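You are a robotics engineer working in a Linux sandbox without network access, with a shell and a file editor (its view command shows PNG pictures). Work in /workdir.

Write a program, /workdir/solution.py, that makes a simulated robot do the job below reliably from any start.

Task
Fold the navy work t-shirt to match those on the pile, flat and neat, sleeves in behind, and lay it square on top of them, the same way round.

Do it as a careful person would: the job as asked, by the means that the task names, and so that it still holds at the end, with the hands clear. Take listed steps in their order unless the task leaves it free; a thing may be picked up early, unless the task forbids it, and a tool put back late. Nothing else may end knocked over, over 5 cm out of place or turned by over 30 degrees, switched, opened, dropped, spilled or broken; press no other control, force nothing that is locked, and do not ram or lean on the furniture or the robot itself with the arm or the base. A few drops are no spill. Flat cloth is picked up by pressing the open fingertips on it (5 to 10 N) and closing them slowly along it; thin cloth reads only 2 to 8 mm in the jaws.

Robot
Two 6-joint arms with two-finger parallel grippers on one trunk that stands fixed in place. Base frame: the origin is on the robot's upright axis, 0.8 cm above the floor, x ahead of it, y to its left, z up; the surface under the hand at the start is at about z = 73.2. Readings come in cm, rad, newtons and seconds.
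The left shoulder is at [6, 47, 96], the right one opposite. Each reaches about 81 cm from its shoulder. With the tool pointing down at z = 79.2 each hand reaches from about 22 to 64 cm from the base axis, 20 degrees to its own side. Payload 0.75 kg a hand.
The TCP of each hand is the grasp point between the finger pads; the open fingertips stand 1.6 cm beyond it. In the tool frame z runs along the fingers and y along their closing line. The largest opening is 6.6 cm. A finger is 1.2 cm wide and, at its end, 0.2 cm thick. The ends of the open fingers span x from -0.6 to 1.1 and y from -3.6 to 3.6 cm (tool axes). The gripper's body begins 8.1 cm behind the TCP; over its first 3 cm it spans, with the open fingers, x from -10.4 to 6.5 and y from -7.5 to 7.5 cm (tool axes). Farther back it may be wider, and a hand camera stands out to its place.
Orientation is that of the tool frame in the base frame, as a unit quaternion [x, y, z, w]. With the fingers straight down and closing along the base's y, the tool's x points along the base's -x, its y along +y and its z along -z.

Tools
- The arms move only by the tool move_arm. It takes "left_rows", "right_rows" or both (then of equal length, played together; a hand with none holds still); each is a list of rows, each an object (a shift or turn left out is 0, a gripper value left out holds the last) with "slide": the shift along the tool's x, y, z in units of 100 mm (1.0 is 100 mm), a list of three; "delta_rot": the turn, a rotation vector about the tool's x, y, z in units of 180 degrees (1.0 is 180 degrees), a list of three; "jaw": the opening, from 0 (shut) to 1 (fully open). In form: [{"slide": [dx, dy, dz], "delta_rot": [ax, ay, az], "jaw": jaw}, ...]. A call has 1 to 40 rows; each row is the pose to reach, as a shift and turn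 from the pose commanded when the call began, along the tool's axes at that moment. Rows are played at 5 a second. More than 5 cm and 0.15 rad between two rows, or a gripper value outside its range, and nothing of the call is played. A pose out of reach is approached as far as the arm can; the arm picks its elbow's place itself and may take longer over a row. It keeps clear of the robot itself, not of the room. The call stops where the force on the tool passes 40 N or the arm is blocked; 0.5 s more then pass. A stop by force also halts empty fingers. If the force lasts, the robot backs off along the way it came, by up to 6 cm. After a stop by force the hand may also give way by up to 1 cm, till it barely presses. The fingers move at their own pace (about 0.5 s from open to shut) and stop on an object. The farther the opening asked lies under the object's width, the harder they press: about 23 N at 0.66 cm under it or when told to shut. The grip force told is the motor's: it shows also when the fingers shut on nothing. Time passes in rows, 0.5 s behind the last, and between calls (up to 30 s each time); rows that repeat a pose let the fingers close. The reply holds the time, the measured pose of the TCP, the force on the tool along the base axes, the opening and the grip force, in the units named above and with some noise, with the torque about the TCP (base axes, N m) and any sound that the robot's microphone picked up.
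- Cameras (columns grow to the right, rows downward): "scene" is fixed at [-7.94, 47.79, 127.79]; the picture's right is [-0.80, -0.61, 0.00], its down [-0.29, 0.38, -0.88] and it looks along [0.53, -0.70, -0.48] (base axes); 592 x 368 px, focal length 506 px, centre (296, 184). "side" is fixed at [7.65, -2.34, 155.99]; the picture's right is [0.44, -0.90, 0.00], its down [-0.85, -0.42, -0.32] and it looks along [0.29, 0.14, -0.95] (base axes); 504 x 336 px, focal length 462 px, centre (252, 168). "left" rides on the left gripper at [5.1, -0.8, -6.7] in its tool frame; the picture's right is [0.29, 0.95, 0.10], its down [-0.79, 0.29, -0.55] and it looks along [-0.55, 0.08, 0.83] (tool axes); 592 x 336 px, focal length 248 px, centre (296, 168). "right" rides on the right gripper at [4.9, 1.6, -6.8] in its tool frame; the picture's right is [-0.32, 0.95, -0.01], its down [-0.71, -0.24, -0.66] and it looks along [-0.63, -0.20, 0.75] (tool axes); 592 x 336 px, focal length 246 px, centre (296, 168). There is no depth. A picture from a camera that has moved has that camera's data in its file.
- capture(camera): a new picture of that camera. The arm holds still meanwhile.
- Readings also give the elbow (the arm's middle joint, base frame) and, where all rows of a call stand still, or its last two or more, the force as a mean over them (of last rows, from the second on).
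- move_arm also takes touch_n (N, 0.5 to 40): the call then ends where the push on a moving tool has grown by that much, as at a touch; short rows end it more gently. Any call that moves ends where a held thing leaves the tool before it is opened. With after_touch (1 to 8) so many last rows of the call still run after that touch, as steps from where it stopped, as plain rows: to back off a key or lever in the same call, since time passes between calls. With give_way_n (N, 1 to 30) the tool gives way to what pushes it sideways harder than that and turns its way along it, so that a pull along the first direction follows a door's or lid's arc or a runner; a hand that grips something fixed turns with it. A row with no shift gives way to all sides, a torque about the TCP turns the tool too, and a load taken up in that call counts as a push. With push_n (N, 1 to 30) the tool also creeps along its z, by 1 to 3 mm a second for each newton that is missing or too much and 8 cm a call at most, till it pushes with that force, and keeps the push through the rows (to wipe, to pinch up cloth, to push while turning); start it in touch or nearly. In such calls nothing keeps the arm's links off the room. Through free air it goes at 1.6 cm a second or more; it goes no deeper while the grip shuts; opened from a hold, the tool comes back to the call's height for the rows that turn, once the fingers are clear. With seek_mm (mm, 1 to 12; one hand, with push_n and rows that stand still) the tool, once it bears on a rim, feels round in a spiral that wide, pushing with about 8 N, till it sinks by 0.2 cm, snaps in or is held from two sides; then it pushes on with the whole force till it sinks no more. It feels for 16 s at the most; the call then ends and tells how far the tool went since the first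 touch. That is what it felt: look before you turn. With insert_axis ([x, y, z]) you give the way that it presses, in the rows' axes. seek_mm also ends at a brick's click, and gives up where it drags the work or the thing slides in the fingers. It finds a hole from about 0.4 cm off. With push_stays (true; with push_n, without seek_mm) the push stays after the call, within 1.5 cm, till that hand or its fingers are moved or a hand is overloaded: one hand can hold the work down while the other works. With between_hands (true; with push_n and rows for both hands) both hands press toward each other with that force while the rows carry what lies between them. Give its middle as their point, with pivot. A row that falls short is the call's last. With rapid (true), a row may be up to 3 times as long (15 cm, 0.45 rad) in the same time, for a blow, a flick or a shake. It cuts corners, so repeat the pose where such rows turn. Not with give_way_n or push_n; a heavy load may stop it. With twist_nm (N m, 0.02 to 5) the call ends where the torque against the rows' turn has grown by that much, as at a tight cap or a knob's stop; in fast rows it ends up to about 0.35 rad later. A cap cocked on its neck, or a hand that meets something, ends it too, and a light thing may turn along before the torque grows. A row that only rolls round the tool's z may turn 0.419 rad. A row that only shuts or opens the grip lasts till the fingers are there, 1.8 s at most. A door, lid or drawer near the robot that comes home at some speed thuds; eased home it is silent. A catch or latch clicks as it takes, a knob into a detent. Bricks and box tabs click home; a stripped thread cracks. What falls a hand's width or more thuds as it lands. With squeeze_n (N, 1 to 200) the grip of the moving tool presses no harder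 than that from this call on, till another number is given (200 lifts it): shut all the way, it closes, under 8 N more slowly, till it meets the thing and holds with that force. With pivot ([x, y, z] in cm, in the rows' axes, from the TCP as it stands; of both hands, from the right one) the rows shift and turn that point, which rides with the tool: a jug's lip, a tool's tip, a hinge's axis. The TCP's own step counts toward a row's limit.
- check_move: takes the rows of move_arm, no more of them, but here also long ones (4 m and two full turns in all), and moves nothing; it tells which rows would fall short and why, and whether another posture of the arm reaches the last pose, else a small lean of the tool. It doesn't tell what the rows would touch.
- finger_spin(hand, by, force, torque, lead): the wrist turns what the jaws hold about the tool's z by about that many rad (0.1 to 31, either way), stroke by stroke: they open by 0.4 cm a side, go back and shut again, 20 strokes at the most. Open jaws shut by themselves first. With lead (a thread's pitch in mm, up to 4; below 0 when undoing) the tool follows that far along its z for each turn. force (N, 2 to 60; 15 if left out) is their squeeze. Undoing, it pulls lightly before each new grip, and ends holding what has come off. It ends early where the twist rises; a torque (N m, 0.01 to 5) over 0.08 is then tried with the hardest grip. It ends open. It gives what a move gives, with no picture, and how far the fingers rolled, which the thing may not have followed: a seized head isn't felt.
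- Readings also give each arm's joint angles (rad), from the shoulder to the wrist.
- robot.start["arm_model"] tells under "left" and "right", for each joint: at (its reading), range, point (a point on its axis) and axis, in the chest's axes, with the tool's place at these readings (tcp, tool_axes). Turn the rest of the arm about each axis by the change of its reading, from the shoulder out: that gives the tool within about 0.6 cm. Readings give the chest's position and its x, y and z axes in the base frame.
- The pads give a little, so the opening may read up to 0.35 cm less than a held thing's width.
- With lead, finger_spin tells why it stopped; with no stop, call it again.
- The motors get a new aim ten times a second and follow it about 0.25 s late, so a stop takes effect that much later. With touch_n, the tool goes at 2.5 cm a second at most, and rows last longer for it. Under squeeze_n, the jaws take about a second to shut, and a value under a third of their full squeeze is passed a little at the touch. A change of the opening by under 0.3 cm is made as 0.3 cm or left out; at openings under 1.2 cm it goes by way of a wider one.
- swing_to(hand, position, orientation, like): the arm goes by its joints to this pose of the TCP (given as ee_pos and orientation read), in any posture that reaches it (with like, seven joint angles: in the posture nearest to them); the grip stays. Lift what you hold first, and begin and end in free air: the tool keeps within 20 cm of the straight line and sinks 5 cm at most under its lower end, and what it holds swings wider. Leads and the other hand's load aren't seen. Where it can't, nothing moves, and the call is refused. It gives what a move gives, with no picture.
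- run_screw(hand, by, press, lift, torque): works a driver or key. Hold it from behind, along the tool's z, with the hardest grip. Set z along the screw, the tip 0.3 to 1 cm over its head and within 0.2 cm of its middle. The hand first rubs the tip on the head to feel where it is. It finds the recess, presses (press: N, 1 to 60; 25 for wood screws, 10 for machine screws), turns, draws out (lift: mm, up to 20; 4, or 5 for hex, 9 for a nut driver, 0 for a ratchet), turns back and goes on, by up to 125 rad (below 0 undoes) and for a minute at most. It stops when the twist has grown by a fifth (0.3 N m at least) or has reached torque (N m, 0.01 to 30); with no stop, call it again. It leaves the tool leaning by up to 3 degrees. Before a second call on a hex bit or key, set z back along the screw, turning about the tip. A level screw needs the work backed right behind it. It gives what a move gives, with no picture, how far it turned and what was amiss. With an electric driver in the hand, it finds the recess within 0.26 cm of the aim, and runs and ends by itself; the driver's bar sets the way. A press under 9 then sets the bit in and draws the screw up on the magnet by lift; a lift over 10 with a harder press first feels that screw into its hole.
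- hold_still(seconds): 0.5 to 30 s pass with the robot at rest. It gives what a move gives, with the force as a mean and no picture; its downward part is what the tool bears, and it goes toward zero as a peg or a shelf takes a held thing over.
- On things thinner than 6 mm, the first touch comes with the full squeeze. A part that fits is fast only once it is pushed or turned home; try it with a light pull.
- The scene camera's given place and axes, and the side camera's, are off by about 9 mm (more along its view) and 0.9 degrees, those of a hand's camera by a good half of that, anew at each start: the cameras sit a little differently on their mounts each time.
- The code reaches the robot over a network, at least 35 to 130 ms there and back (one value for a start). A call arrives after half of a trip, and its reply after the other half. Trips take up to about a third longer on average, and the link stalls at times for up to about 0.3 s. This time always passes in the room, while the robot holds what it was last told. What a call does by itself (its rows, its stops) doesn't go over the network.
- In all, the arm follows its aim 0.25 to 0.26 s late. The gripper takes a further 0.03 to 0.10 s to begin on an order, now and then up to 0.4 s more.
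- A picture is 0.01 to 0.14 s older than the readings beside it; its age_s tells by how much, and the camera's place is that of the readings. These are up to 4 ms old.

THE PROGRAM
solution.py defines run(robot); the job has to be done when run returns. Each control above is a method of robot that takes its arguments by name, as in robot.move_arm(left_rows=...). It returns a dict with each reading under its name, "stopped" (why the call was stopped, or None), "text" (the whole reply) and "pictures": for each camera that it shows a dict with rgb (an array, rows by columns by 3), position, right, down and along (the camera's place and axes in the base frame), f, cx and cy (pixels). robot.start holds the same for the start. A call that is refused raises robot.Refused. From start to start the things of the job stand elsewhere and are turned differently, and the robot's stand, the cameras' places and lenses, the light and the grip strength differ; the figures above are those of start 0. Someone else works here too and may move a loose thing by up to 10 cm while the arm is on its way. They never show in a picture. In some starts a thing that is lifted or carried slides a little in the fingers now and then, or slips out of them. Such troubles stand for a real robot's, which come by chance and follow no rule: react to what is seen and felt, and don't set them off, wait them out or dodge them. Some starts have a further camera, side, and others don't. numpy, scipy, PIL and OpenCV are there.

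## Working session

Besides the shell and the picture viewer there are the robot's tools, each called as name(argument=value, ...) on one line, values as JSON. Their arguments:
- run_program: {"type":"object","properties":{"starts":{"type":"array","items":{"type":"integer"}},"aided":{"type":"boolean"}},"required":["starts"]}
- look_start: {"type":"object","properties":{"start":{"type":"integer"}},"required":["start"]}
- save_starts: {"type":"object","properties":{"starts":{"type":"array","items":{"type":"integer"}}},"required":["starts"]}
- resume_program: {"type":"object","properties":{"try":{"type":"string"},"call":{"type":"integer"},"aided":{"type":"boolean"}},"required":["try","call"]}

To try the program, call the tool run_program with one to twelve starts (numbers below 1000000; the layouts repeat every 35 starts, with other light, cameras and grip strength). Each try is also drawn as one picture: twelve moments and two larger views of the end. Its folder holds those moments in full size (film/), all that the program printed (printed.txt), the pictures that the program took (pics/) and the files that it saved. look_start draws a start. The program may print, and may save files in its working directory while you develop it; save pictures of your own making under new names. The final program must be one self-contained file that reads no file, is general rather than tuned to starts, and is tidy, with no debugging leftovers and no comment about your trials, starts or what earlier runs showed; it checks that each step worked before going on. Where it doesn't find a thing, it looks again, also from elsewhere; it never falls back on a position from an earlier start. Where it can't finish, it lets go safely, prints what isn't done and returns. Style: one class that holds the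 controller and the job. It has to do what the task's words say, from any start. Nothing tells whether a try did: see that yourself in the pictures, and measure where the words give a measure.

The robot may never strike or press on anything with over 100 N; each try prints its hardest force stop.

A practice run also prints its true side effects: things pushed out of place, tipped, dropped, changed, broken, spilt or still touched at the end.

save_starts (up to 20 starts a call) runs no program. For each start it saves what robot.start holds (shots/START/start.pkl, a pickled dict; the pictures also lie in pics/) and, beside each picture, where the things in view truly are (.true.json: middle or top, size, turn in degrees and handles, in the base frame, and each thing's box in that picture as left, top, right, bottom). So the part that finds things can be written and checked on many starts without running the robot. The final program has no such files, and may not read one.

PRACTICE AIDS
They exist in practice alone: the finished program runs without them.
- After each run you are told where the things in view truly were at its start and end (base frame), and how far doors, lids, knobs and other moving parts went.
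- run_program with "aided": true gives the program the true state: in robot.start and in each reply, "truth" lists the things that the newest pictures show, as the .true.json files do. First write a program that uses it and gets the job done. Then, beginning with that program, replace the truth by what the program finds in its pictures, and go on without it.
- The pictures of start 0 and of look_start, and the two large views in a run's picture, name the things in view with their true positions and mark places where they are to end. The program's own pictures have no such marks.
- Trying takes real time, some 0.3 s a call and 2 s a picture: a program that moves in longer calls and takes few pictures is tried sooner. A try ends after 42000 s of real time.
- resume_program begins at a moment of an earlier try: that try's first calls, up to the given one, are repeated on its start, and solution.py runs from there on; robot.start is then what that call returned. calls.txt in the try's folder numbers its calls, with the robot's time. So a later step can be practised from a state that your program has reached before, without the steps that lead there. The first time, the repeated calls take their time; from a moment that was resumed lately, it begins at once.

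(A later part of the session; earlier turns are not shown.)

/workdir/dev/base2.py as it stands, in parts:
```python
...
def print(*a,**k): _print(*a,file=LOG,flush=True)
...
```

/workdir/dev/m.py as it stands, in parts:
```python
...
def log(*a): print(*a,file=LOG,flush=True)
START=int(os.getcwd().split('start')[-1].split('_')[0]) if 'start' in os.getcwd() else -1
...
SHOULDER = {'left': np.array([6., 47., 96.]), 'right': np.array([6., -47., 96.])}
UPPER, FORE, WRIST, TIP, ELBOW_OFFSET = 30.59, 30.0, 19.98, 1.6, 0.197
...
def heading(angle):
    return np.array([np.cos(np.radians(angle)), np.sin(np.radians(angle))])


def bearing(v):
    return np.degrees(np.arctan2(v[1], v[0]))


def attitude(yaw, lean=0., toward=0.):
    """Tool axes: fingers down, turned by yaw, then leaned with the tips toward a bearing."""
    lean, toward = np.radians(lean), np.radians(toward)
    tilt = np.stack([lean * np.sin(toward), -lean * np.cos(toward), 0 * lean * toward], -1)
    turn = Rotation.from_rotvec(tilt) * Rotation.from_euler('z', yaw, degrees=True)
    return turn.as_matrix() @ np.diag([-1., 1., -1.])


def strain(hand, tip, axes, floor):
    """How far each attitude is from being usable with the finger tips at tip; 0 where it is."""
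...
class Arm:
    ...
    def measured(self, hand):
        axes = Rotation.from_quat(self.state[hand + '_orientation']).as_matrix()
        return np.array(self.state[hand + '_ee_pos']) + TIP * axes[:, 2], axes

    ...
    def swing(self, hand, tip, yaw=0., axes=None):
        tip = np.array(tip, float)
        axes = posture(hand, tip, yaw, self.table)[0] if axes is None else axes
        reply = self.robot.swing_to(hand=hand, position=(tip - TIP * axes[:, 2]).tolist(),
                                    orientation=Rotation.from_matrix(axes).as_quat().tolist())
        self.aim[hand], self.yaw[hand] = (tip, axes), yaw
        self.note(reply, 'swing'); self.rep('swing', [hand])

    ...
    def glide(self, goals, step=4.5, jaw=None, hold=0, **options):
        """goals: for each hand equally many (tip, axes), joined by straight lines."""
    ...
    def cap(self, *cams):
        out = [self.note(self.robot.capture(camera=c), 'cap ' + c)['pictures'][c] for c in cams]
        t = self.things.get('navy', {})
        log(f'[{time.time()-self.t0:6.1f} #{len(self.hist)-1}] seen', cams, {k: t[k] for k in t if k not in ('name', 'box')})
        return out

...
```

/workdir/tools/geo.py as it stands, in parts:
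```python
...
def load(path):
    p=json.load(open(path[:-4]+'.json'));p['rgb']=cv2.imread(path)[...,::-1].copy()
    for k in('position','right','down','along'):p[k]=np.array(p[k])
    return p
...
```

View /workdir/start0/pics/000_scene.png

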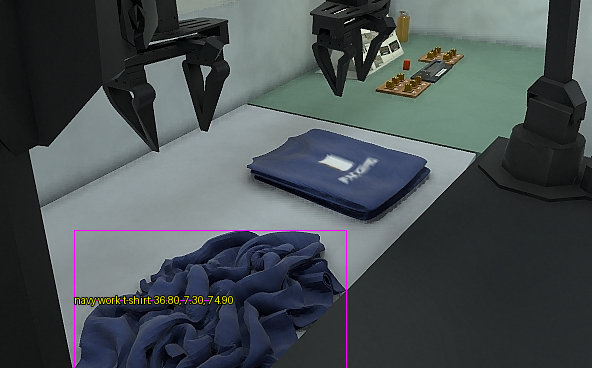

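```bash
cd /workdir; cat tools/ba.py tools/geo.py tools/mock.py tools/lg.sh tools/last.sh tools/mont.py tools/tv.py; ls runs/014_start5 runs/014_start5/* runs/015_start10/*; cat shots/0/pics/*scene*.true.json
```

```text
import sys;sys.path.insert(0,'/workdir/tools')
from geo import *
from scipy.optimize import least_squares
from scipy.spatial.transform import Rotation as Rot
import itertools,time
np.set_printoptions(precision=2,suppress=True,linewidth=170)
def views(run):
    L=[];st={}
    for e in pickle.load(open(f'runs/{run}/log.pkl','rb')):
        st={**st,**e[1]}
        if e[0].startswith('cap'):L.append((e[0],st))
    fs=[f for f in sorted(glob.glob(f'runs/{run}/pics/*.png')) if '/000_' not in f]
    V=[]
    for f,e in zip(fs,L):
        p=load(f);p['cam']=e[0][4:];assert p['cam'] in f;p['file']=f;p['truth']=e[1].get('truth')
        if p['cam'] in('left','right'):
            h=p['cam'];p['tcp']=np.array(e[1][h+'_ee_pos']);p['R']=Rot.from_quat(e[1][h+'_orientation']).as_matrix();p['q']=np.array(e[1][h+'_joint angles']);p['w']=e[1][h+'_gripper_width']
        p['state']=e[1]
        V.append(p)
    return V
def feats(p,zt,res=0.2):
    X,Y=(5,100),(-75,75)
    im=top(p,zt+3,X,Y,res);g=cv2.cvtColor(im,cv2.COLOR_RGB2GRAY)
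    f=im.astype('f4');f=cv2.GaussianBlur(f,(0,0),1.5)
    blue=(f[...,2]>1.45*f[...,0]+3).astype('u1');blue=cv2.morphologyEx(blue,cv2.MORPH_OPEN,np.ones((5,5)));m=cv2.dilate(cv2.morphologyEx(blue,cv2.MORPH_CLOSE,np.ones((31,31))),np.ones((7,7)))
    g=np.log(g.astype('f4')+12);g=np.clip(128+170*(g-cv2.GaussianBlur(g,(0,0),12)),0,255).astype('u1')
    S=cv2.SIFT_create(600,contrastThreshold=0.02);k=S.detect(g,m)
    u={}
    for a in k:a.angle=0;u[(round(a.pt[0],1),round(a.pt[1],1))]=a
    if len(u)<3:return None
    k,d=S.compute(g,list(u.values()))
    P=np.array([[X[1]-a.pt[1]*res,Y[1]-a.pt[0]*res,zt+3] for a in k]);r=P-p['position']
    return P,r/np.linalg.norm(r,axis=1)[:,None],np.sqrt(d/d.sum(1,keepdims=True))
def matches(V,zt):
    F=[feats(p,zt) for p in V];M=[]
    for i,j in itertools.combinations(range(len(V)),2):
        if F[i] is None or F[j] is None:continue
        D=np.sqrt(np.maximum(2-2*F[i][2]@F[j][2].T,0));D[np.linalg.norm(F[i][0][:,None]-F[j][0][None],axis=2)>14]=9
        a=np.arange(len(D));o=np.argsort(D,1);b=o[:,0];g=(D[a,b]<0.78*D[a,o[:,1]])&(D.argmin(0)[b]==a)&(D[a,b]<0.5)
        if g.sum()>=6:M+=[(i,j,F[i][1][x],F[j][1][y]) for x,y in list(zip(a[g],b[g]))[::max(1,g.sum()//30)]]
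    return [np.array(x) for x in zip(*M)]
def resid(M,W,C):
    i,j,a,b=M;a=Rot.from_rotvec(W[i]).apply(a);b=Rot.from_rotvec(W[j]).apply(b);t=C[j]-C[i]
    return (np.cross(a,b)*t).sum(1)/np.sqrt((np.cross(t,a)**2).sum(1)+(np.cross(t,b)**2).sum(1))
def rob(r,s): return np.sign(r)*np.sqrt(2*np.log1p((r/s)**2/2))
if __name__=='__main__':
  for run in sys.argv[1:]:
    V=views(run);zt=[t for p in V for t in p['truth'] or [] if t['name'].startswith('navy')][0]['centre'][2]-1.7
    M=matches(V,zt);n=len(V);C0=np.array([p['position'] for p in V]);hand=np.array(['tcp' in p for p in V])
    sg=np.where(hand[:,None],[.05]*3+[.6]*3,[.012]*3+[.7]*3);x=np.zeros(n*6)
    for s in(.05,.015,.004):
        def f(x):
            y=x.reshape(n,6)*sg;return np.r_[rob(resid(M,y[:,:3],C0+y[:,3:]),s),x]
        x=least_squares(f,x,max_nfev=25).x
    y=x.reshape(n,6)*sg;r=resid(M,y[:,:3],C0+y[:,3:]);print(run,len(r),'median px',np.median(abs(r))*240,'inl',np.mean(abs(r)<.008))
    for k,p in enumerate(V):
        print(p['file'][-14:],((M[0]==k)|(M[1]==k)).sum(),'base',np.degrees(y[k,:3]),'tool',np.degrees(p['R'].T@y[k,:3]) if hand[k] else '','dp',y[k,3:],p.get('q',''))
import cv2,numpy as np,json,pickle,glob
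def project(p,P):
    P=np.asarray(P,float)-np.asarray(p['position'])
    z=P@np.asarray(p['along'])
    return np.stack([p['cx']+p['f']*(P@np.asarray(p['right']))/z,p['cy']+p['f']*(P@np.asarray(p['down']))/z],-1),z
def backproject(p,uv,z):
    uv=np.asarray(uv,float)
    d=np.asarray(p['along'])+((uv[...,0:1]-p['cx'])*np.asarray(p['right'])+(uv[...,1:2]-p['cy'])*np.asarray(p['down']))/p['f']
    t=(z-p['position'][2])/d[...,2:3]
    return np.asarray(p['position'])+t*d
def top(p,z,x=(-20,100),y=(-100,90),res=0.25):
    xs=np.arange(x[1],x[0],-res);ys=np.arange(y[1],y[0],-res)
    X,Y=np.meshgrid(xs,ys,indexing='ij')
    uv,d=project(p,np.stack([X,Y,np.full_like(X,z)],-1))
    uv[d<1]=-10
    return cv2.remap(p['rgb'],uv[...,0].astype('f4'),uv[...,1].astype('f4'),cv2.INTER_CUBIC)
def grid(im,x=(-20,100),y=(-100,90),res=0.25,step=10):
    im=im.copy()
    for a in range(int(np.ceil(x[0]/step))*step,int(x[1])+1,step):
        r=int((x[1]-a)/res)
        cv2.putText(im,str(a),(0,r),0,0.4,(255,255,0),1)
        for b in range(int(np.ceil(y[0]/step))*step,int(y[1])+1,step):
            c=int((y[1]-b)/res)
            cv2.drawMarker(im,(c,r),(255,60,60),cv2.MARKER_CROSS,5,1)
    for b in range(int(np.ceil(y[0]/step))*step,int(y[1])+1,step):
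        c=int((y[1]-b)/res)
        cv2.putText(im,str(b),(c,12),0,0.4,(255,255,0),1)
    return im
def load(path):
    p=json.load(open(path[:-4]+'.json'));p['rgb']=cv2.imread(path)[...,::-1].copy()
    for k in('position','right','down','along'):p[k]=np.array(p[k])
    return p
def truth(i):
    T={}
    for f in glob.glob(f'shots/{i}/pics/*.true.json'):
        for t in json.load(open(f))['things']:
            T[(t['name'],tuple(t['centre']))]=t
    return list(T.values())
# dry run: python3 tools/mock.py START
import sys,os,pickle,numpy as np,importlib.util,glob,json
from scipy.spatial.transform import Rotation as Rot
S=int(sys.argv[1]);os.makedirs(f'/tmp/mock_start{S}',exist_ok=True);os.chdir(f'/tmp/mock_start{S}')
ns={};exec(open('/workdir/dev/base.py').read(),ns)
class Refused(Exception):pass
class Robot:
    Refused=Refused
    def __init__(s):
        s.start=pickle.load(open(f'/workdir/shots/{S}/start.pkl','rb'))
        T=[t for f in glob.glob(f'/workdir/shots/{S}/pics/*.true.json') for t in json.load(open(f))['things']]
        if not any(t['name'].startswith('fold') for t in T): T.append(dict(name='folded',centre=[56.6,-35.6,76.3],yaw=-97))
        s.start['truth']=T;s.zt=[t for t in T if t['name'].startswith('navy')][0]['centre'][2]-1.7
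        s.p={h:np.array(s.start[h+'_ee_pos']) for h in('left','right')};s.R={h:Rot.from_quat(s.start[h+'_orientation']).as_matrix() for h in s.p};s.w={h:6.6 for h in s.p};s.t=0
    def reply(s):
        r=dict(stopped=None,text='',time_s=s.t,pictures={})
        for h in s.p:
            r[h+'_ee_pos']=s.p[h].tolist();r[h+'_orientation']=Rot.from_matrix(s.R[h]).as_quat().tolist()
            r[h+'_force']=[0,0,10 if s.p[h][2]+1.6*s.R[h][2,2]<s.zt+0.7 else 0];r[h+'_gripper_width']=s.w[h];r[h+'_grip_force']=0
        return r
    def swing_to(s,hand,position,orientation,**k):
        s.p[hand]=np.array(position);s.R[hand]=Rot.from_quat(orientation).as_matrix();s.t+=1.5
        if not ns['ok'](hand,s.p[hand],s.R[hand]):print('swing unreachable',hand,position)
        return s.reply()
    def capture(s,camera):
        r=s.reply();r['pictures']={camera:s.start['pictures'][camera]}
        y=(s.p['left'][1]+s.p['right'][1])/2
        if s.t>20:r['truth']=[dict(name='navy',own_corners=[[68,-21,74],[59,23,74],[39,y+26,74],[39,y-26,74]],neck=[30,-6.4,73.6])]
        return r
    def hold_still(s,seconds):
        s.t+=seconds;return s.reply()
    def move_arm(s,left_rows=None,right_rows=None,**k):
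        assert not(left_rows and right_rows) or len(left_rows)==len(right_rows)
        for h,rows in(('left',left_rows),('right',right_rows)):
            if not rows:continue
            assert 1<=len(rows)<=40
            p0,R0=s.p[h],s.R[h];ql=None
            for r in rows:
                p=p0+R0@np.array(r['slide'])*10;R=R0@Rot.from_rotvec(np.array(r['delta_rot'])*np.pi).as_matrix()
                m=3 if k.get('rapid') else 1
                assert np.linalg.norm(p-s.p[h])<=5*m,('step',h,p,s.p[h])
                assert Rot.from_matrix(R@s.R[h].T).magnitude()<=0.15*m,'turn'
                q,d=ns['ik'](h,p,R)
                if not ns['ok'](h,p,R):print('unreachable',h,p.round(1),q,d)
                elif ql is not None and abs(q-ql).max()>0.5:print('jump',h,p.round(1),ql,q)
                ql=q;s.p[h],s.R[h]=p,R
                if 'jaw' in r:s.w[h]=max(0.25,6.6*r['jaw'])
        s.t+=0.5+0.2*len(left_rows or right_rows)
        return s.reply()
sp=importlib.util.spec_from_file_location('sol','/workdir/solution.py');m=importlib.util.module_from_spec(sp);sp.loader.exec_module(m)
r=Robot();m.run(r);print('done t=',round(r.t,1));os.system("grep '!!' log.txt | head")
#!/bin/bash
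d=${1:-$(ls -d runs/* | tail -1)}
echo $d; grep -v '\] cap' $d/log.txt | sed "s/.*'top_z/   top_z/; s/ rot=\[[^]]*\]//; s/ stop=None//" | cut -c1-220
#!/bin/bash
# last.sh [cols] [scale] [skip] [run]
d=${4:-$(ls -d runs/* | tail -1)}
python3 tools/mont.py view/a.png ${1:-3} ${2:-1} $(ls $d/pics/*.png | grep -v /000_ | tail -n +${3:-1})
import cv2,numpy as np,sys
def mont(ims,cols,scale=1.0,labels=None):
    ims=[cv2.imread(i) if isinstance(i,str) else i for i in ims]
    h=max(i.shape[0] for i in ims);w=max(i.shape[1] for i in ims)
    rows=(len(ims)+cols-1)//cols
    H=int(h*scale);W=int(w*scale)
    out=np.zeros((rows*H,cols*W,3),np.uint8)
    for k,i in enumerate(ims):
        if i.ndim==2: i=cv2.cvtColor(i,cv2.COLOR_GRAY2BGR)
        j=cv2.resize(i,(int(i.shape[1]*scale),int(i.shape[0]*scale)),interpolation=cv2.INTER_AREA if scale<1 else cv2.INTER_CUBIC)
        if labels: cv2.putText(j,str(labels[k]),(3,14),0,0.5,(0,255,255),1)
        out[k//cols*H:k//cols*H+j.shape[0],k%cols*W:k%cols*W+j.shape[1]]=j
    return out
if __name__=='__main__':
    o,cols,sc=sys.argv[1],int(sys.argv[2]),float(sys.argv[3])
    fs=sys.argv[4:]
    cv2.imwrite(o,mont(fs,cols,sc,['/'.join(f.split('/')[-3:]).replace('pics/','')[:-4] for f in fs]))
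# tv.py z x0 x1 y0 y1 res cols files...   rectified top views
import sys;sys.path.insert(0,'/workdir/tools')
from geo import *
from mont import mont
z,x0,x1,y0,y1,res,cols=map(float,sys.argv[1:8]);fs=sys.argv[8:]
ims=[]
for f in fs:
    p=load(f);im=top(p,z,(x0,x1),(y0,y1),res)
    im=(255*(im/255.)**0.7).astype(np.uint8)
    ims.append(grid(im,(x0,x1),(y0,y1),res,5)[...,::-1])
cv2.imwrite('/workdir/view/a.png',mont(ims,int(cols),1,['']*len(fs)))
runs/014_start5/calls.txt
runs/014_start5/film.png
runs/014_start5/log.pkl
runs/014_start5/log.txt
runs/014_start5/printed.txt
runs/014_start5/solution.py
runs/015_start10/calls.txt
runs/015_start10/film.png
runs/015_start10/log.pkl
runs/015_start10/log.txt
runs/015_start10/printed.txt
runs/015_start10/solution.py

runs/014_start5:
calls.txt
film
film.png
log.pkl
log.txt
pics
printed.txt
solution.py

runs/014_start5/film:
00_0s.png
01_5s.png
02_14s.png
03_22s.png
04_27s.png
05_33s.png
06_45s.png
07_45s.png
08_49s.png
09_55s.png
10_58s.png
11_58s.png

runs/014_start5/pics:
000_left.json
000_left.png
000_right.json
000_right.png
000_scene.json
000_scene.png
000_side.json
000_side.png
014_side.json
014_side.png
015_left.json
015_left.png
016_right.json
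016_right.png
023_left.json
023_left.png
024_right.json
024_right.png
027_side.json
027_side.png
028_scene.json
028_scene.png
029_right.json
029_right.png
031_side.json
031_side.png
032_scene.json
032_scene.png
034_side.json
034_side.png
035_right.json
035_right.png
039_side.json
039_side.png
040_scene.json
040_scene.png
041_right.json
041_right.png

runs/015_start10/film:
00_0s.png
01_7s.png
02_21s.png
03_29s.png
04_35s.png
05_47s.png
06_55s.png
07_68s.png
08_75s.png
09_75s.png
10_85s.png
11_86s.png

runs/015_start10/pics:
042_right.json
042_right.png
049_left.json
049_left.png
050_right.json
050_right.png
053_side.json
053_side.png
054_scene.json
054_scene.png
055_left.json
055_left.png
056_right.json
056_right.png
058_side.json
058_side.png
062_side.json
062_side.png
063_scene.json
063_scene.png
064_right.json
064_right.png
{"time_s": 0.0, "things": [{"name": "navy work t-shirt", "centre": [36.8, 7.3, 74.9], "corners": [[48.5, -5.1, 74.4], [42.6, 32.6, 73.3], [22.0, 22.5, 73.6], [32.1, -13.6, 74.0]], "top_z": 79.9, "own_corners": [[23.5, -7.2, 73.3], [22.0, 22.5, 73.6], [44.1, 30.5, 73.6], [38.9, -11.6, 75.6]], "lies_open": 0.32, "neck": [50.0, 10.8, 74.0], "box": [74, 230, 346, 368]}]}
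```

View /workdir/runs/014_start5/film.png

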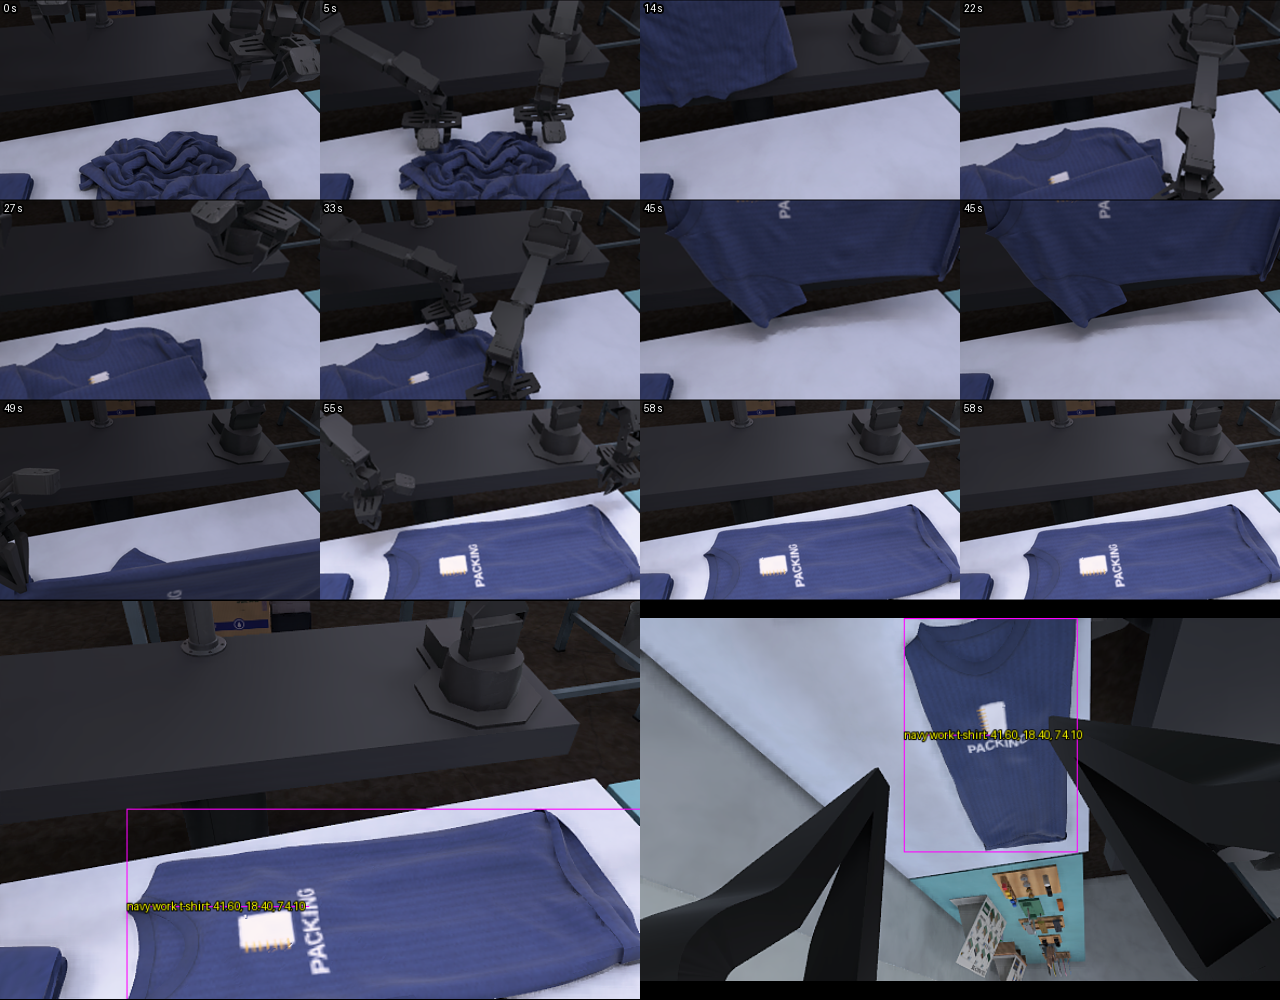

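View /workdir/runs/015_start10/film.png

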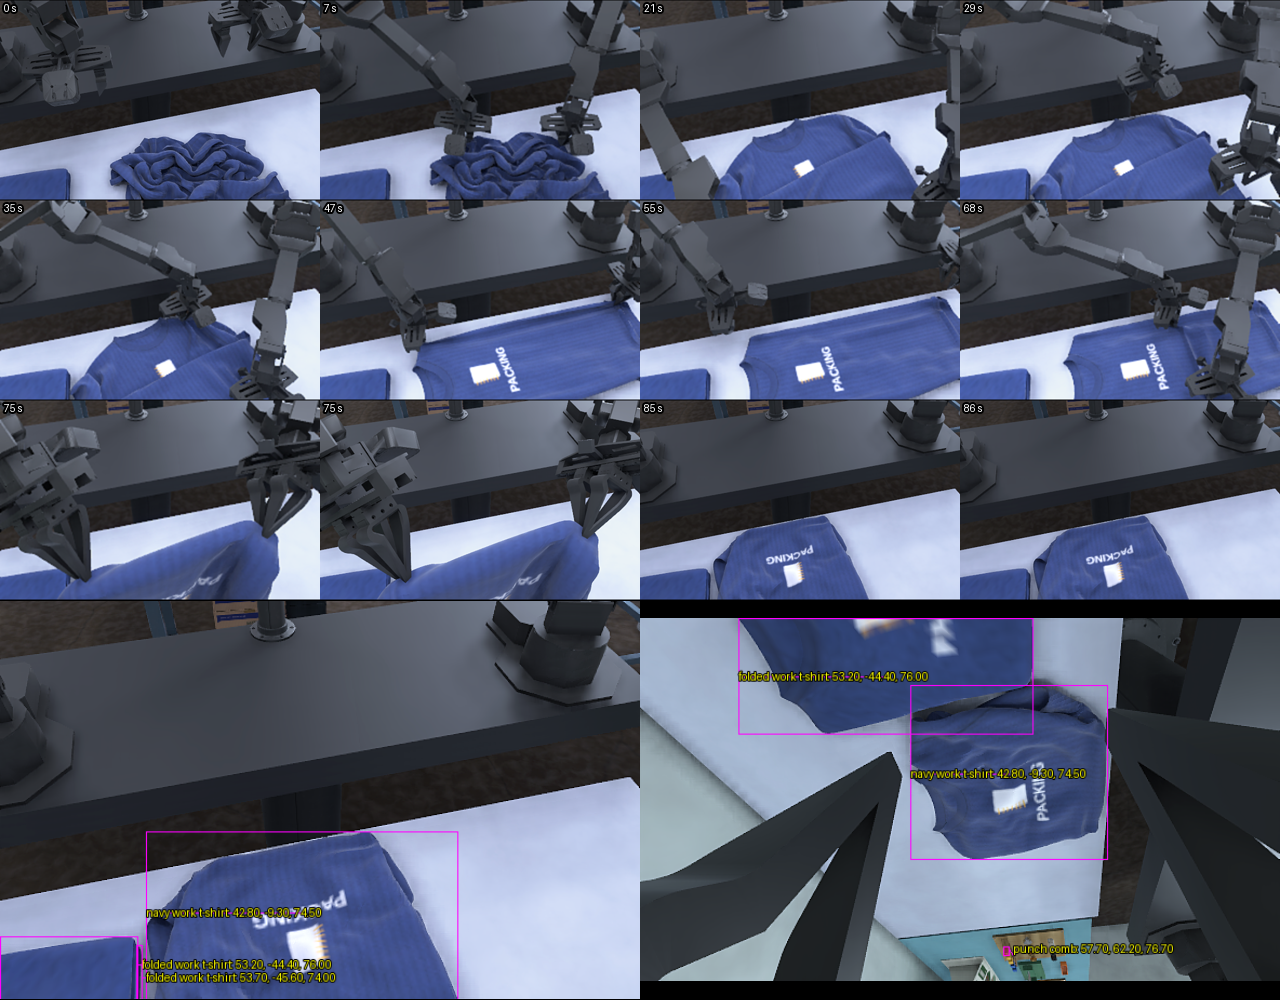

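```bash
cd /workdir
cat > dev/e12.py <<'E'
def run(robot):
    b=Arm(robot);pickle.dump(robot.start,open('start.pkl','wb'))
    def view(h,tcp,yaw,lean=0.,toward=0.):
        R=attitude(yaw,lean,toward)
        try: b.swing(h,np.array(tcp)+TIP*R[:,2],yaw,R)
        except robot.Refused as e: log('refused',h,tcp,e);return
        b.cap(h)
    for h,sg in(('left',1),('right',-1)): view(h,(30,45*sg,115),0)
    b.cap(*[c for c in('scene','side') if c in robot.start['pictures']])
    for h,sg in(('left',1),('right',-1)):
        view(h,(35,35*sg,118),-45*sg);view(h,(42,30*sg,116),-90*sg);view(h,(42,20*sg,106),-90*sg,15,90*sg)
        view(h,(34,12*sg,106),0,15,180);view(h,(40,8*sg,95),0,20,180);view(h,(42,40*sg,110),0,15,180)
    def pile():
        P=sorted([t for t in b.state['truth'] if t['name'].startswith('fold')],key=lambda t:t['centre'][2])
        log('PILE',[(t['centre'],t['yaw']) for t in P]);t=P[0]
        return np.array(t['centre'][:2]),(t['yaw']+90+90)%180-90,P[-1]['centre'][2]-3
    c,a,b.table=pile()
    def look(c,a):
        view('right',(*(c-8*heading(a)),112),a,12,a+180);return pile()[:2]
    def shove(c,a,side,e,d,L):
        n=a+90*side;p=c+e*heading(a)-14.3*heading(n);yaw=n
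        if abs((yaw-bearing(p-SHOULDER['right'][:2])+180)%360-180)>90: yaw=(n+360)%360-180
        R=attitude(yaw,18.,n);s=p-2.5*heading(n);q=p+L*heading(n+d);z=b.table
        log('SHOVE',side,e,d,L,p,q,strain('right',np.r_[s,z+1],R[None],z),strain('right',np.r_[q,z+1],R[None],z))
        b.swing('right',np.r_[s,z+9],yaw,R)
        b.glide({'right':[(np.r_[s,z+1.6],R)]},step=2.5)
        dz=z+0.9-b.measured('right')[0][2];z+=1.6+dz
        b.glide({'right':[(np.r_[p,z],R),(np.r_[q,z],R)]},step=1.5);log('END',b.measured('right')[0])
        b.glide({'right':[(np.r_[q-2*heading(n),z+1],R),(np.r_[q-3*heading(n),z+10],R)]})
    k=START%12
    try:
        c,a=look(c,a)
        if k==11:
            R=attitude(0.);b.swing('right',np.r_[c,b.table+8],0,R);b.glide({'right':[(np.r_[c,b.table+4.2],R)]},step=1)
            b.glide({'right':[(np.r_[c+[-6,4],b.table+4.2],attitude(15.))]},step=1);b.glide({'right':[(np.r_[c+[-6,4],b.table+12],R)]});look(c,a)
        else:
            shove(c,a,1,(0,6,10,13)[k%4],(0,20,35)[k//4],10);c,a=look(c,a)
            shove(c,a,-1,(0,6,10,13)[k%4],(0,20,35)[k//4],8);c,a=look(c,a)
    except (RuntimeError,robot.Refused) as e: log('FAIL',e)
E
cat dev/m.py dev/e12.py > solution.py; python3 -c "
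import pickle;s=pickle.load(open('shots/0/start.pkl','rb'));print(s['arm_model']['right'])"
```

```text
{'at': [1.04667, 0.20944, 0.0, 1.24163, 0.00262, 1.71322, 1.04109], 'range': [[-3.05433, 3.05433], [-1.81514, 1.22173], [0.0, 0.0], [0.03491, 3.10669], [-3.05433, 3.05433], [-1.8326, 2.19911], [-3.05433, 3.05433]], 'point': [[6.0, -47.0, -4.81], [6.0, -47.0, 0.0], [6.0, -47.0, 0.0], [12.04, -36.56, 28.11], [21.97, -19.37, 30.5], [26.94, -10.77, 31.69], [26.8, -10.96, 21.22]], 'axis': [[0.0, 0.0, 1.0], [-0.8658, 0.5004, 0.0], [0.0, 0.0, 0.0], [-0.8658, 0.5004, 0.0], [0.4969, 0.8596, 0.1195], [-0.8659, 0.5002, 0.0026], [-0.0136, -0.0183, -0.9997]], 'slides': [False, False, False, False, False, False, False], 'tcp': [26.68, -11.14, 11.72], 'tool_axes': [[-0.9999, -0.005, 0.0129], [-0.0052, 0.9998, -0.0183], [-0.0128, -0.0183, -0.9998]]}
```

run_program(starts=[0,1,2,3,4,5,6,7,8,9,10,11], aided=true)

```text
start 0: the program ran to its end; ended at 38 s after 44 calls; force stops 0; side effects: none; picture: runs/016_start0/film.png
truly, at the start (base frame, cm): navy work t-shirt middle [36.8, 7.3, 74.9], its own corners (two of the hem, then the upper outer ends) [[23.5, -7.2, 73.3], [22.0, 22.5, 73.6], [44.1, 30.5, 73.6], [38.9, -11.6, 75.6]], the middle of its top edge [50.0, 10.8, 74.0], 32% lying open
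truly, at the end (base frame, cm): navy work t-shirt middle [36.8, 7.3, 74.9], its own corners (two of the hem, then the upper outer ends) [[23.5, -7.2, 73.3], [22.0, 22.5, 73.6], [44.1, 30.5, 73.6], [38.9, -11.6, 75.6]], the middle of its top edge [50.0, 10.8, 74.0], 32% lying open; folded work t-shirt middle [48.3, -38.1, 76.1], turned -77.0 degrees; folded work t-shirt middle [48.7, -37.8, 74.1], turned -79.0 degrees; punch comb middle [43.0, 67.7, 76.7], turned -84.0 degrees

start 1: the program ran to its end; ended at 21 s after 32 calls; force stops 0; side effects: none; picture: runs/016_start1/film.png
truly, at the start (base frame, cm): navy work t-shirt middle [46.6, 5.2, 75.3], its own corners (two of the hem, then the upper outer ends) [[31.0, -6.8, 73.7], [34.7, 22.6, 74.0], [57.9, 26.7, 74.0], [45.4, -13.8, 76.0]], the middle of its top edge [60.3, 6.3, 74.4], 32% lying open
truly, at the end (base frame, cm): navy work t-shirt middle [46.6, 5.2, 75.3], its own corners (two of the hem, then the upper outer ends) [[31.0, -6.8, 73.7], [34.7, 22.6, 74.0], [57.9, 26.7, 74.0], [45.4, -13.8, 76.0]], the middle of its top edge [60.3, 6.3, 74.4], 32% lying open; folded work t-shirt middle [60.6, -38.4, 76.5], turned -82.0 degrees; folded work t-shirt middle [61.0, -38.5, 74.4], turned -85.0 degrees

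start 2: the program ran to its end; ended at 39 s after 44 calls; force stops 0; side effects: none; picture: runs/016_start2/film.png
truly, at the start (base frame, cm): navy work t-shirt middle [32.5, 6.1, 76.3], its own corners (two of the hem, then the upper outer ends) [[17.5, -6.7, 74.8], [19.6, 22.9, 75.0], [42.6, 28.2, 75.0], [32.2, -13.0, 77.0]], the middle of its top edge [46.0, 7.9, 75.4], 32% lying open; folded work t-shirt middle [44.6, -46.4, 77.5], turned -89.0 degrees; folded work t-shirt middle [45.2, -47.4, 75.5], turned -91.0 degrees
truly, at the end (base frame, cm): navy work t-shirt middle [32.5, 6.1, 76.3], its own corners (two of the hem, then the upper outer ends) [[17.5, -6.7, 74.8], [19.6, 22.9, 75.0], [42.6, 28.2, 75.0], [32.2, -13.0, 77.0]], the middle of its top edge [46.0, 7.9, 75.4], 32% lying open; folded work t-shirt middle [41.8, -45.9, 77.5], turned -86.0 degrees; folded work t-shirt middle [42.5, -46.0, 75.5], turned -88.0 degrees; punch comb middle [39.9, 65.4, 78.1], turned -87.0 degrees; punch comb middle [39.6, 70.2, 78.2], turned -87.0 degrees

start 3: the program ran to its end; ended at 28 s after 35 calls; force stops 0; side effects: none; picture: runs/016_start3/film.png
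truly, at the start (base frame, cm): navy work t-shirt middle [35.2, 6.4, 75.3], its own corners (two of the hem, then the upper outer ends) [[22.8, -8.9, 73.7], [19.6, 20.6, 74.0], [41.2, 29.9, 74.0], [38.4, -12.5, 76.0]], the middle of its top edge [48.3, 10.5, 74.4], 32% lying open; folded work t-shirt middle [49.1, -37.3, 76.5], turned -84.0 degrees; folded work t-shirt middle [49.8, -37.9, 74.5], turned -86.0 degrees
truly, at the end (base frame, cm): navy work t-shirt middle [35.2, 6.4, 75.3], its own corners (two of the hem, then the upper outer ends) [[22.8, -8.9, 73.7], [19.6, 20.6, 74.0], [41.2, 29.9, 74.0], [38.4, -12.5, 76.0]], the middle of its top edge [48.3, 10.5, 74.4], 32% lying open; folded work t-shirt middle [49.5, -36.5, 74.5], turned -82.0 degrees; folded work t-shirt middle [49.0, -36.4, 76.5], turned -80.0 degrees; punch comb middle [40.5, 67.7, 77.1], turned -85.0 degrees; punch comb middle [40.1, 72.4, 77.2], turned -85.0 degrees

start 4: the program ran to its end; ended at 39 s after 44 calls; force stops 0; side effects: none; picture: runs/016_start4/film.png
truly, at the start (base frame, cm): navy work t-shirt middle [46.4, 0.4, 75.8], its own corners (two of the hem, then the upper outer ends) [[29.6, -10.0, 74.3], [36.2, 19.0, 74.5], [59.7, 20.6, 74.5], [43.2, -18.4, 76.5]], the middle of its top edge [60.1, 0.1, 74.9], 32% lying open
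truly, at the end (base frame, cm): navy work t-shirt middle [46.4, 0.4, 75.8], its own corners (two of the hem, then the upper outer ends) [[29.6, -10.0, 74.3], [36.2, 19.0, 74.5], [59.8, 20.6, 74.5], [43.2, -18.4, 76.5]], the middle of its top edge [60.1, 0.1, 74.9], 32% lying open; folded work t-shirt middle [48.6, -44.9, 77.0], turned -89.0 degrees; folded work t-shirt middle [49.1, -44.8, 75.0], turned -92.0 degrees; punch comb middle [63.6, 63.5, 77.6], turned -96.0 degrees

start 5: the program ran to its end; ended at 29 s after 37 calls; force stops 0; side effects: work pile was pushed out of place; picture: runs/016_start5/film.png
truly, at the start (base frame, cm): navy work t-shirt middle [47.8, 12.5, 75.1], its own corners (two of the hem, then the upper outer ends) [[32.1, 0.7, 73.6], [36.1, 30.1, 73.8], [59.4, 33.8, 73.8], [46.3, -6.5, 75.8]], the middle of its top edge [61.5, 13.4, 74.2], 31% lying open
truly, at the end (base frame, cm): navy work t-shirt middle [47.8, 12.5, 75.1], its own corners (two of the hem, then the upper outer ends) [[32.1, 0.7, 73.6], [36.1, 30.1, 73.8], [59.4, 33.8, 73.8], [46.3, -6.5, 75.8]], the middle of its top edge [61.5, 13.4, 74.2], 31% lying open; folded work t-shirt middle [57.2, -29.0, 76.3], turned -96.0 degrees; folded work t-shirt middle [57.5, -29.7, 74.3], turned -99.0 degrees

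start 6: the program ran to its end; ended at 39 s after 44 calls; force stops 0; side effects: none; picture: runs/016_start6/film.png
truly, at the start (base frame, cm): navy work t-shirt middle [44.9, 1.3, 76.3], its own corners (two of the hem, then the upper outer ends) [[29.5, -11.0, 74.7], [32.6, 18.5, 75.0], [55.7, 23.0, 75.0], [44.0, -17.7, 77.0]], the middle of its top edge [58.5, 2.6, 75.4], 32% lying open; folded work t-shirt middle [49.3, -40.7, 77.5], turned -77.0 degrees; folded work t-shirt middle [49.7, -41.0, 75.5], turned -80.0 degrees
truly, at the end (base frame, cm): navy work t-shirt middle [45.5, 0.2, 76.1], its own corners (two of the hem, then the upper outer ends) [[29.5, -11.0, 74.7], [32.6, 18.5, 75.0], [55.7, 23.0, 75.0], [43.5, -23.7, 76.4]], the middle of its top edge [63.3, -1.3, 74.7], 39% lying open; folded work t-shirt middle [47.1, -39.2, 77.5], turned -85.0 degrees; folded work t-shirt middle [47.6, -38.4, 75.5], turned -85.0 degrees

start 7: the program ran to its end; ended at 39 s after 44 calls; force stops 0; side effects: none; picture: runs/016_start7/film.png
truly, at the start (base frame, cm): navy work t-shirt middle [35.0, -2.1, 75.8], its own corners (two of the hem, then the upper outer ends) [[19.8, -14.7, 74.2], [22.4, 14.9, 74.5], [45.5, 19.7, 74.5], [34.4, -21.2, 76.5]], the middle of its top edge [48.6, -0.6, 74.9], 32% lying open; folded work t-shirt middle [44.1, -50.1, 77.0], turned -86.0 degrees; folded work t-shirt middle [44.5, -50.1, 75.0], turned -89.0 degrees
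truly, at the end (base frame, cm): navy work t-shirt middle [35.0, -2.1, 75.8], its own corners (two of the hem, then the upper outer ends) [[19.8, -14.7, 74.2], [22.4, 14.9, 74.5], [45.5, 19.7, 74.5], [34.4, -21.2, 76.5]], the middle of its top edge [48.6, -0.6, 74.9], 32% lying open; folded work t-shirt middle [41.6, -48.5, 77.0], turned -87.0 degrees; folded work t-shirt middle [42.0, -48.0, 75.0], turned -88.0 degrees; punch comb middle [57.1, 57.8, 77.6], turned -97.0 degrees; punch comb middle [57.7, 62.6, 77.7], turned -97.0 degrees; punch comb middle [58.3, 67.4, 77.7], turned -97.0 degrees

start 8: the program ran to its end; ended at 39 s after 44 calls; force stops 0; side effects: none; picture: runs/016_start8/film.png
truly, at the start (base frame, cm): navy work t-shirt middle [42.5, -7.3, 75.4], its own corners (two of the hem, then the upper outer ends) [[26.3, -18.4, 73.9], [31.5, 10.8, 74.1], [54.9, 13.5, 74.1], [40.2, -26.3, 76.1]], the middle of its top edge [56.2, -7.0, 74.5], 32% lying open
truly, at the end (base frame, cm): navy work t-shirt middle [43.5, -9.1, 75.3], its own corners (two of the hem, then the upper outer ends) [[26.1, -18.5, 73.9], [31.5, 10.8, 74.1], [54.9, 13.5, 74.1], [42.6, -29.6, 76.4]], the middle of its top edge [61.9, -14.6, 73.9], 39% lying open; folded work t-shirt middle [49.5, -46.2, 76.6], turned -104.0 degrees; folded work t-shirt middle [49.7, -47.2, 74.6], turned -107.0 degrees; punch comb middle [57.7, 57.9, 77.3], turned -96.0 degrees

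start 9: the program ran to its end; ended at 32 s after 39 calls; force stops 0; side effects: work pile was pushed out of place; picture: runs/016_start9/film.png
truly, at the start (base frame, cm): navy work t-shirt middle [41.7, 12.8, 74.9], its own corners (two of the hem, then the upper outer ends) [[34.5, -5.5, 73.4], [22.4, 21.6, 73.6], [40.2, 37.0, 73.7], [50.4, -4.1, 75.6]], the middle of its top edge [52.8, 20.8, 74.0], 32% lying open; folded work t-shirt middle [52.0, -32.7, 76.1], turned -82.0 degrees; folded work t-shirt middle [52.5, -33.0, 74.1], turned -84.0 degrees
truly, at the end (base frame, cm): navy work t-shirt middle [41.7, 12.8, 74.9], its own corners (two of the hem, then the upper outer ends) [[34.5, -5.5, 73.4], [22.4, 21.6, 73.6], [40.2, 37.0, 73.7], [50.4, -4.1, 75.6]], the middle of its top edge [52.8, 20.8, 74.0], 32% lying open; folded work t-shirt middle [50.8, -24.5, 76.1], turned -83.0 degrees; folded work t-shirt middle [51.3, -24.9, 74.1], turned -86.0 degrees

start 10: the program ran to its end; ended at 30 s after 39 calls; force stops 0; side effects: work pile was pushed out of place; picture: runs/016_start10/film.png
truly, at the start (base frame, cm): navy work t-shirt middle [48.0, 0.9, 74.8], its own corners (two of the hem, then the upper outer ends) [[30.6, -8.3, 73.3], [39.1, 20.2, 73.5], [62.7, 20.2, 73.6], [43.6, -17.6, 75.5]], the middle of its top edge [61.6, -0.3, 73.9], 31% lying open; folded work t-shirt middle [53.2, -44.4, 76.0], turned -94.0 degrees; folded work t-shirt middle [53.7, -45.6, 74.0], turned -96.0 degrees
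truly, at the end (base frame, cm): navy work t-shirt middle [48.0, 0.9, 74.8], its own corners (two of the hem, then the upper outer ends) [[30.6, -8.3, 73.3], [39.1, 20.2, 73.5], [62.7, 20.2, 73.6], [43.6, -17.6, 75.5]], the middle of its top edge [61.6, -0.3, 73.9], 31% lying open; folded work t-shirt middle [52.5, -37.5, 76.0], turned -87.0 degrees; folded work t-shirt middle [52.9, -37.7, 74.0], turned -89.0 degrees; punch comb middle [57.7, 62.2, 76.7], turned -91.0 degrees; punch comb middle [57.8, 67.0, 76.8], turned -91.0 degrees

start 11: the program ran to its end; ended at 34 s after 38 calls; force stops 0; side effects: work pile was pushed out of place; picture: runs/016_start11/film.png
truly, at the start (base frame, cm): navy work t-shirt middle [36.9, 3.6, 75.5], its own corners (two of the hem, then the upper outer ends) [[24.8, -11.9, 73.9], [20.9, 17.5, 74.2], [42.3, 27.3, 74.2], [40.5, -15.1, 76.2]], the middle of its top edge [49.8, 8.1, 74.6], 32% lying open; folded work t-shirt middle [46.4, -42.3, 76.7], turned -92.0 degrees; folded work t-shirt middle [46.9, -43.1, 74.7], turned -95.0 degrees
truly, at the end (base frame, cm): navy work t-shirt middle [36.9, 3.6, 75.5], its own corners (two of the hem, then the upper outer ends) [[24.8, -11.9, 73.9], [20.9, 17.5, 74.2], [42.3, 27.3, 74.2], [40.5, -15.1, 76.2]], the middle of its top edge [49.8, 8.1, 74.6], 32% lying open; folded work t-shirt middle [42.2, -38.8, 76.7], turned -94.0 degrees; folded work t-shirt middle [42.7, -39.9, 74.7], turned -97.0 degrees
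```

```bash
cd /workdir; for s in 0 1 2 3 4 5 6 7 8 9 10 11; do echo "== $s"; grep -E 'PILE|SHOVE|END|FAIL|refused' runs/016_start$s/log.txt | sed 's/), (\[.*//' | cut -c1-150; done; tail -12 runs/016_start11/log.txt | cut -c1-200;  tail -1 runs/016_start8/log.txt | cut -c1-40
```

```text
== 0
PILE [([48.4, -41.1, 74.1], -92.0
PILE [([48.4, -41.1, 74.1], -92.0
SHOVE 1 0 0 10 [ 47.9  -55.39] [ 48.25 -45.4 ] [0.] [0.]
END [ 47.96 -46.23  73.68]
PILE [([47.2, -30.6, 74.1], -84.0
SHOVE -1 0 0 8 [ 45.71 -16.38] [ 46.54 -24.33] [0.] [0.]
END [ 45.86 -24.14  73.13]
PILE [([48.7, -37.8, 74.1], -79.0
== 1
PILE [([61.0, -38.5, 74.4], -85.0
refused right (np.float64(53.03044241526604), np.float64(-39.197245941981265), 112) it found no way there; nothing moved
PILE [([61.0, -38.5, 74.4], -85.0
SHOVE 1 6 0 10 [ 68.22 -52.22] [ 67.35 -42.26] [10.22] [7.56]
FAIL it found no way there; nothing moved
== 2
PILE [([45.2, -47.4, 75.5], -91.0
PILE [([45.2, -47.4, 75.5], -91.0
SHOVE 1 10 0 10 [ 54.95 -61.87] [ 55.12 -51.87] [0.] [0.]
END [ 54.62 -53.99  74.95]
PILE [([42.9, -39.2, 75.5], -77.0
SHOVE -1 10 0 8 [ 49.43 -23.02] [ 51.23 -30.81] [0.] [0.]
END [ 50.42 -30.07  74.65]
PILE [([42.5, -46.0, 75.5], -88.0
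== 3
PILE [([49.8, -37.9, 74.5], -86.0
PILE [([49.8, -37.9, 74.5], -86.0
SHOVE 1 13 0 10 [ 63.77 -51.26] [ 63.07 -41.28] [2.61] [0.]
FAIL stopped in row 10 (right hand): the arm was blocked (hand on something outside); the commanded pose is now the measured one[]
== 4
PILE [([50.5, -48.5, 75.0], -84.0
PILE [([50.5, -48.5, 75.0], -84.0
SHOVE 1 0 20 10 [ 51.99 -62.72] [ 47.61 -53.73] [0.] [0.]
END [ 47.24 -54.59  74.38]
PILE [([47.8, -38.4, 75.0], -89.0
SHOVE -1 0 20 8 [ 47.55 -24.1 ] [ 50.42 -31.57] [0.] [0.]
END [ 49.41 -30.09  74.24]
PILE [([49.1, -44.8, 75.0], -92.0
== 5
PILE [([56.9, -36.5, 74.3], -99.0
refused right (np.float64(48.9984932752389), np.float64(-35.24852427967815), 112) it found no way there; nothing moved
PILE [([56.9, -36.5, 74.3], -99.0
SHOVE 1 6 20 10 [ 60.59 -51.56] [ 58.68 -41.75] [0.] [0.]
END [ 58.74 -45.52  73.83]
refused right (np.float64(48.9984932752389), np.float64(-35.24852427967815), 112) it found no way there; nothing moved
PILE [([57.5, -29.7, 74.3], -99.0
SHOVE -1 6 20 8 [ 65.66 -16.51] [ 67.19 -24.37] [18.38] [14.38]
FAIL it found no way there; nothing moved
== 6
PILE [([49.7, -41.0, 75.5], -80.0
PILE [([49.7, -41.0, 75.5], -80.0
SHOVE 1 10 20 10 [ 62.03 -53.35] [ 57.03 -44.69] [1.39] [0.]
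END [ 56.73 -46.7   74.81]
PILE [([46.2, -34.2, 75.5], -68.0
SHOVE -1 10 20 8 [ 50.11 -17.2 ] [ 55.47 -23.14] [0.] [0.]
END [ 54.82 -22.1   74.82]
PILE [([47.6, -38.4, 75.5], -85.0
== 7
PILE [([44.5, -50.1, 75.0], -89.0
PILE [([44.5, -50.1, 75.0], -89.0
SHOVE 1 13 20 10 [ 57.75 -64.17] [ 54.16 -54.84] [0.] [0.]
END [ 53.53 -56.35  74.21]
PILE [([41.1, -43.8, 75.0], -71.0
SHOVE -1 13 20 8 [ 48.74 -26.05] [ 53.77 -32.26] [0.] [0.]
END [ 52.84 -32.16  74.44]
PILE [([42.0, -48.0, 75.0], -88.0
== 8
PILE [([51.7, -47.9, 74.6], -84.0
PILE [([51.7, -47.9, 74.6], -84.0
SHOVE 1 0 35 10 [ 53.19 -62.12] [ 46.63 -54.57] [0.] [0.]
END [ 46.05 -55.01  73.91]
PILE [([49.2, -39.7, 74.6], -96.0
SHOVE -1 0 35 8 [ 50.69 -25.48] [ 54.57 -32.48] [0.] [0.]
END [ 53.82 -31.75  74.34]
PILE [([49.7, -47.2, 74.6], -107.0
== 9
PILE [([52.5, -33.0, 74.1], -84.0
PILE [([52.5, -33.0, 74.1], -84.0
SHOVE 1 6 35 10 [ 59.96 -46.59] [ 53.4  -39.05] [0.] [0.]
END [ 53.04 -40.16  73.18]
PILE [([51.3, -24.9, 74.1], -86.0
SHOVE -1 6 35 8 [ 56.29 -10.22] [ 61.32 -16.43] [13.33] [12.]
FAIL it found no way there; nothing moved
== 10
PILE [([53.7, -45.6, 74.0], -96.0
PILE [([53.7, -45.6, 74.0], -96.0
SHOVE 1 10 35 10 [ 62.15 -60.87] [ 57.3  -52.12] [2.38] [0.]
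END [ 56.65 -53.83  73.  ]
PILE [([52.9, -37.7, 74.0], -89.0
SHOVE -1 10 35 8 [ 62.65 -23.23] [ 67.35 -29.7 ] [11.14] [11.5]
FAIL it found no way there; nothing moved
== 11
PILE [([46.9, -43.1, 74.7], -95.0
PILE [([46.9, -43.1, 74.7], -95.0
PILE [([42.7, -39.9, 74.7], -97.0
[  24.2 t=26.9 #33] swing
    r tip=[ 46.67 -42.85  81.44] err=[-0.23  0.25 -0.26] lean=0 F=[1.1, 1.1, 0.7] w=6.6 g=0.0
[  25.4 t=28.3 #34] glide
    r tip=[ 46.64 -42.86  77.79] err=[-0.26  0.24 -0.11] lean=0 F=[1.0, 1.4, 1.8] w=6.6 g=0.1
[  28.5 t=30.6 #35] glide
    r tip=[ 41.03 -39.64  77.47] err=[ 0.13 -0.54 -0.43] lean=0 F=[4.5, -0.6, 1.7] w=6.6 g=0.1
[  30.3 t=31.9 #36] glide
    r tip=[ 40.08 -39.33  84.55] err=[-0.82 -0.23 -1.15] lean=0 F=[-0.3, -0.1, -1.5] w=6.6 g=0.0
[  31.7 t=33.8 #37] swing
    r tip=[ 38.67 -42.27 109.2 ] err=[ 0.07  0.11 -1.24] lean=12 F=[-0.4, 0.5, -2.8] w=6.6 g=0.1
[  32.4 #38] seen ('right',) {'centre': [36.9, 3.6, 75.5], 'corners': [[49.6, -7.8, 74.9], [40.6, 29.3, 73.9], [20.9, 17.5, 74.2], [33.9, -17.7, 74.6]], 'top_z': 80.5, 'own_corners': [[24.8, -11.9, 73
PILE [([42.7, -39.9, 74.7], -97.0), ([42.2, -38.8, 76.7], -94.0)]
PILE [([49.7, -47.2, 74.6], -107.0), ([4
```

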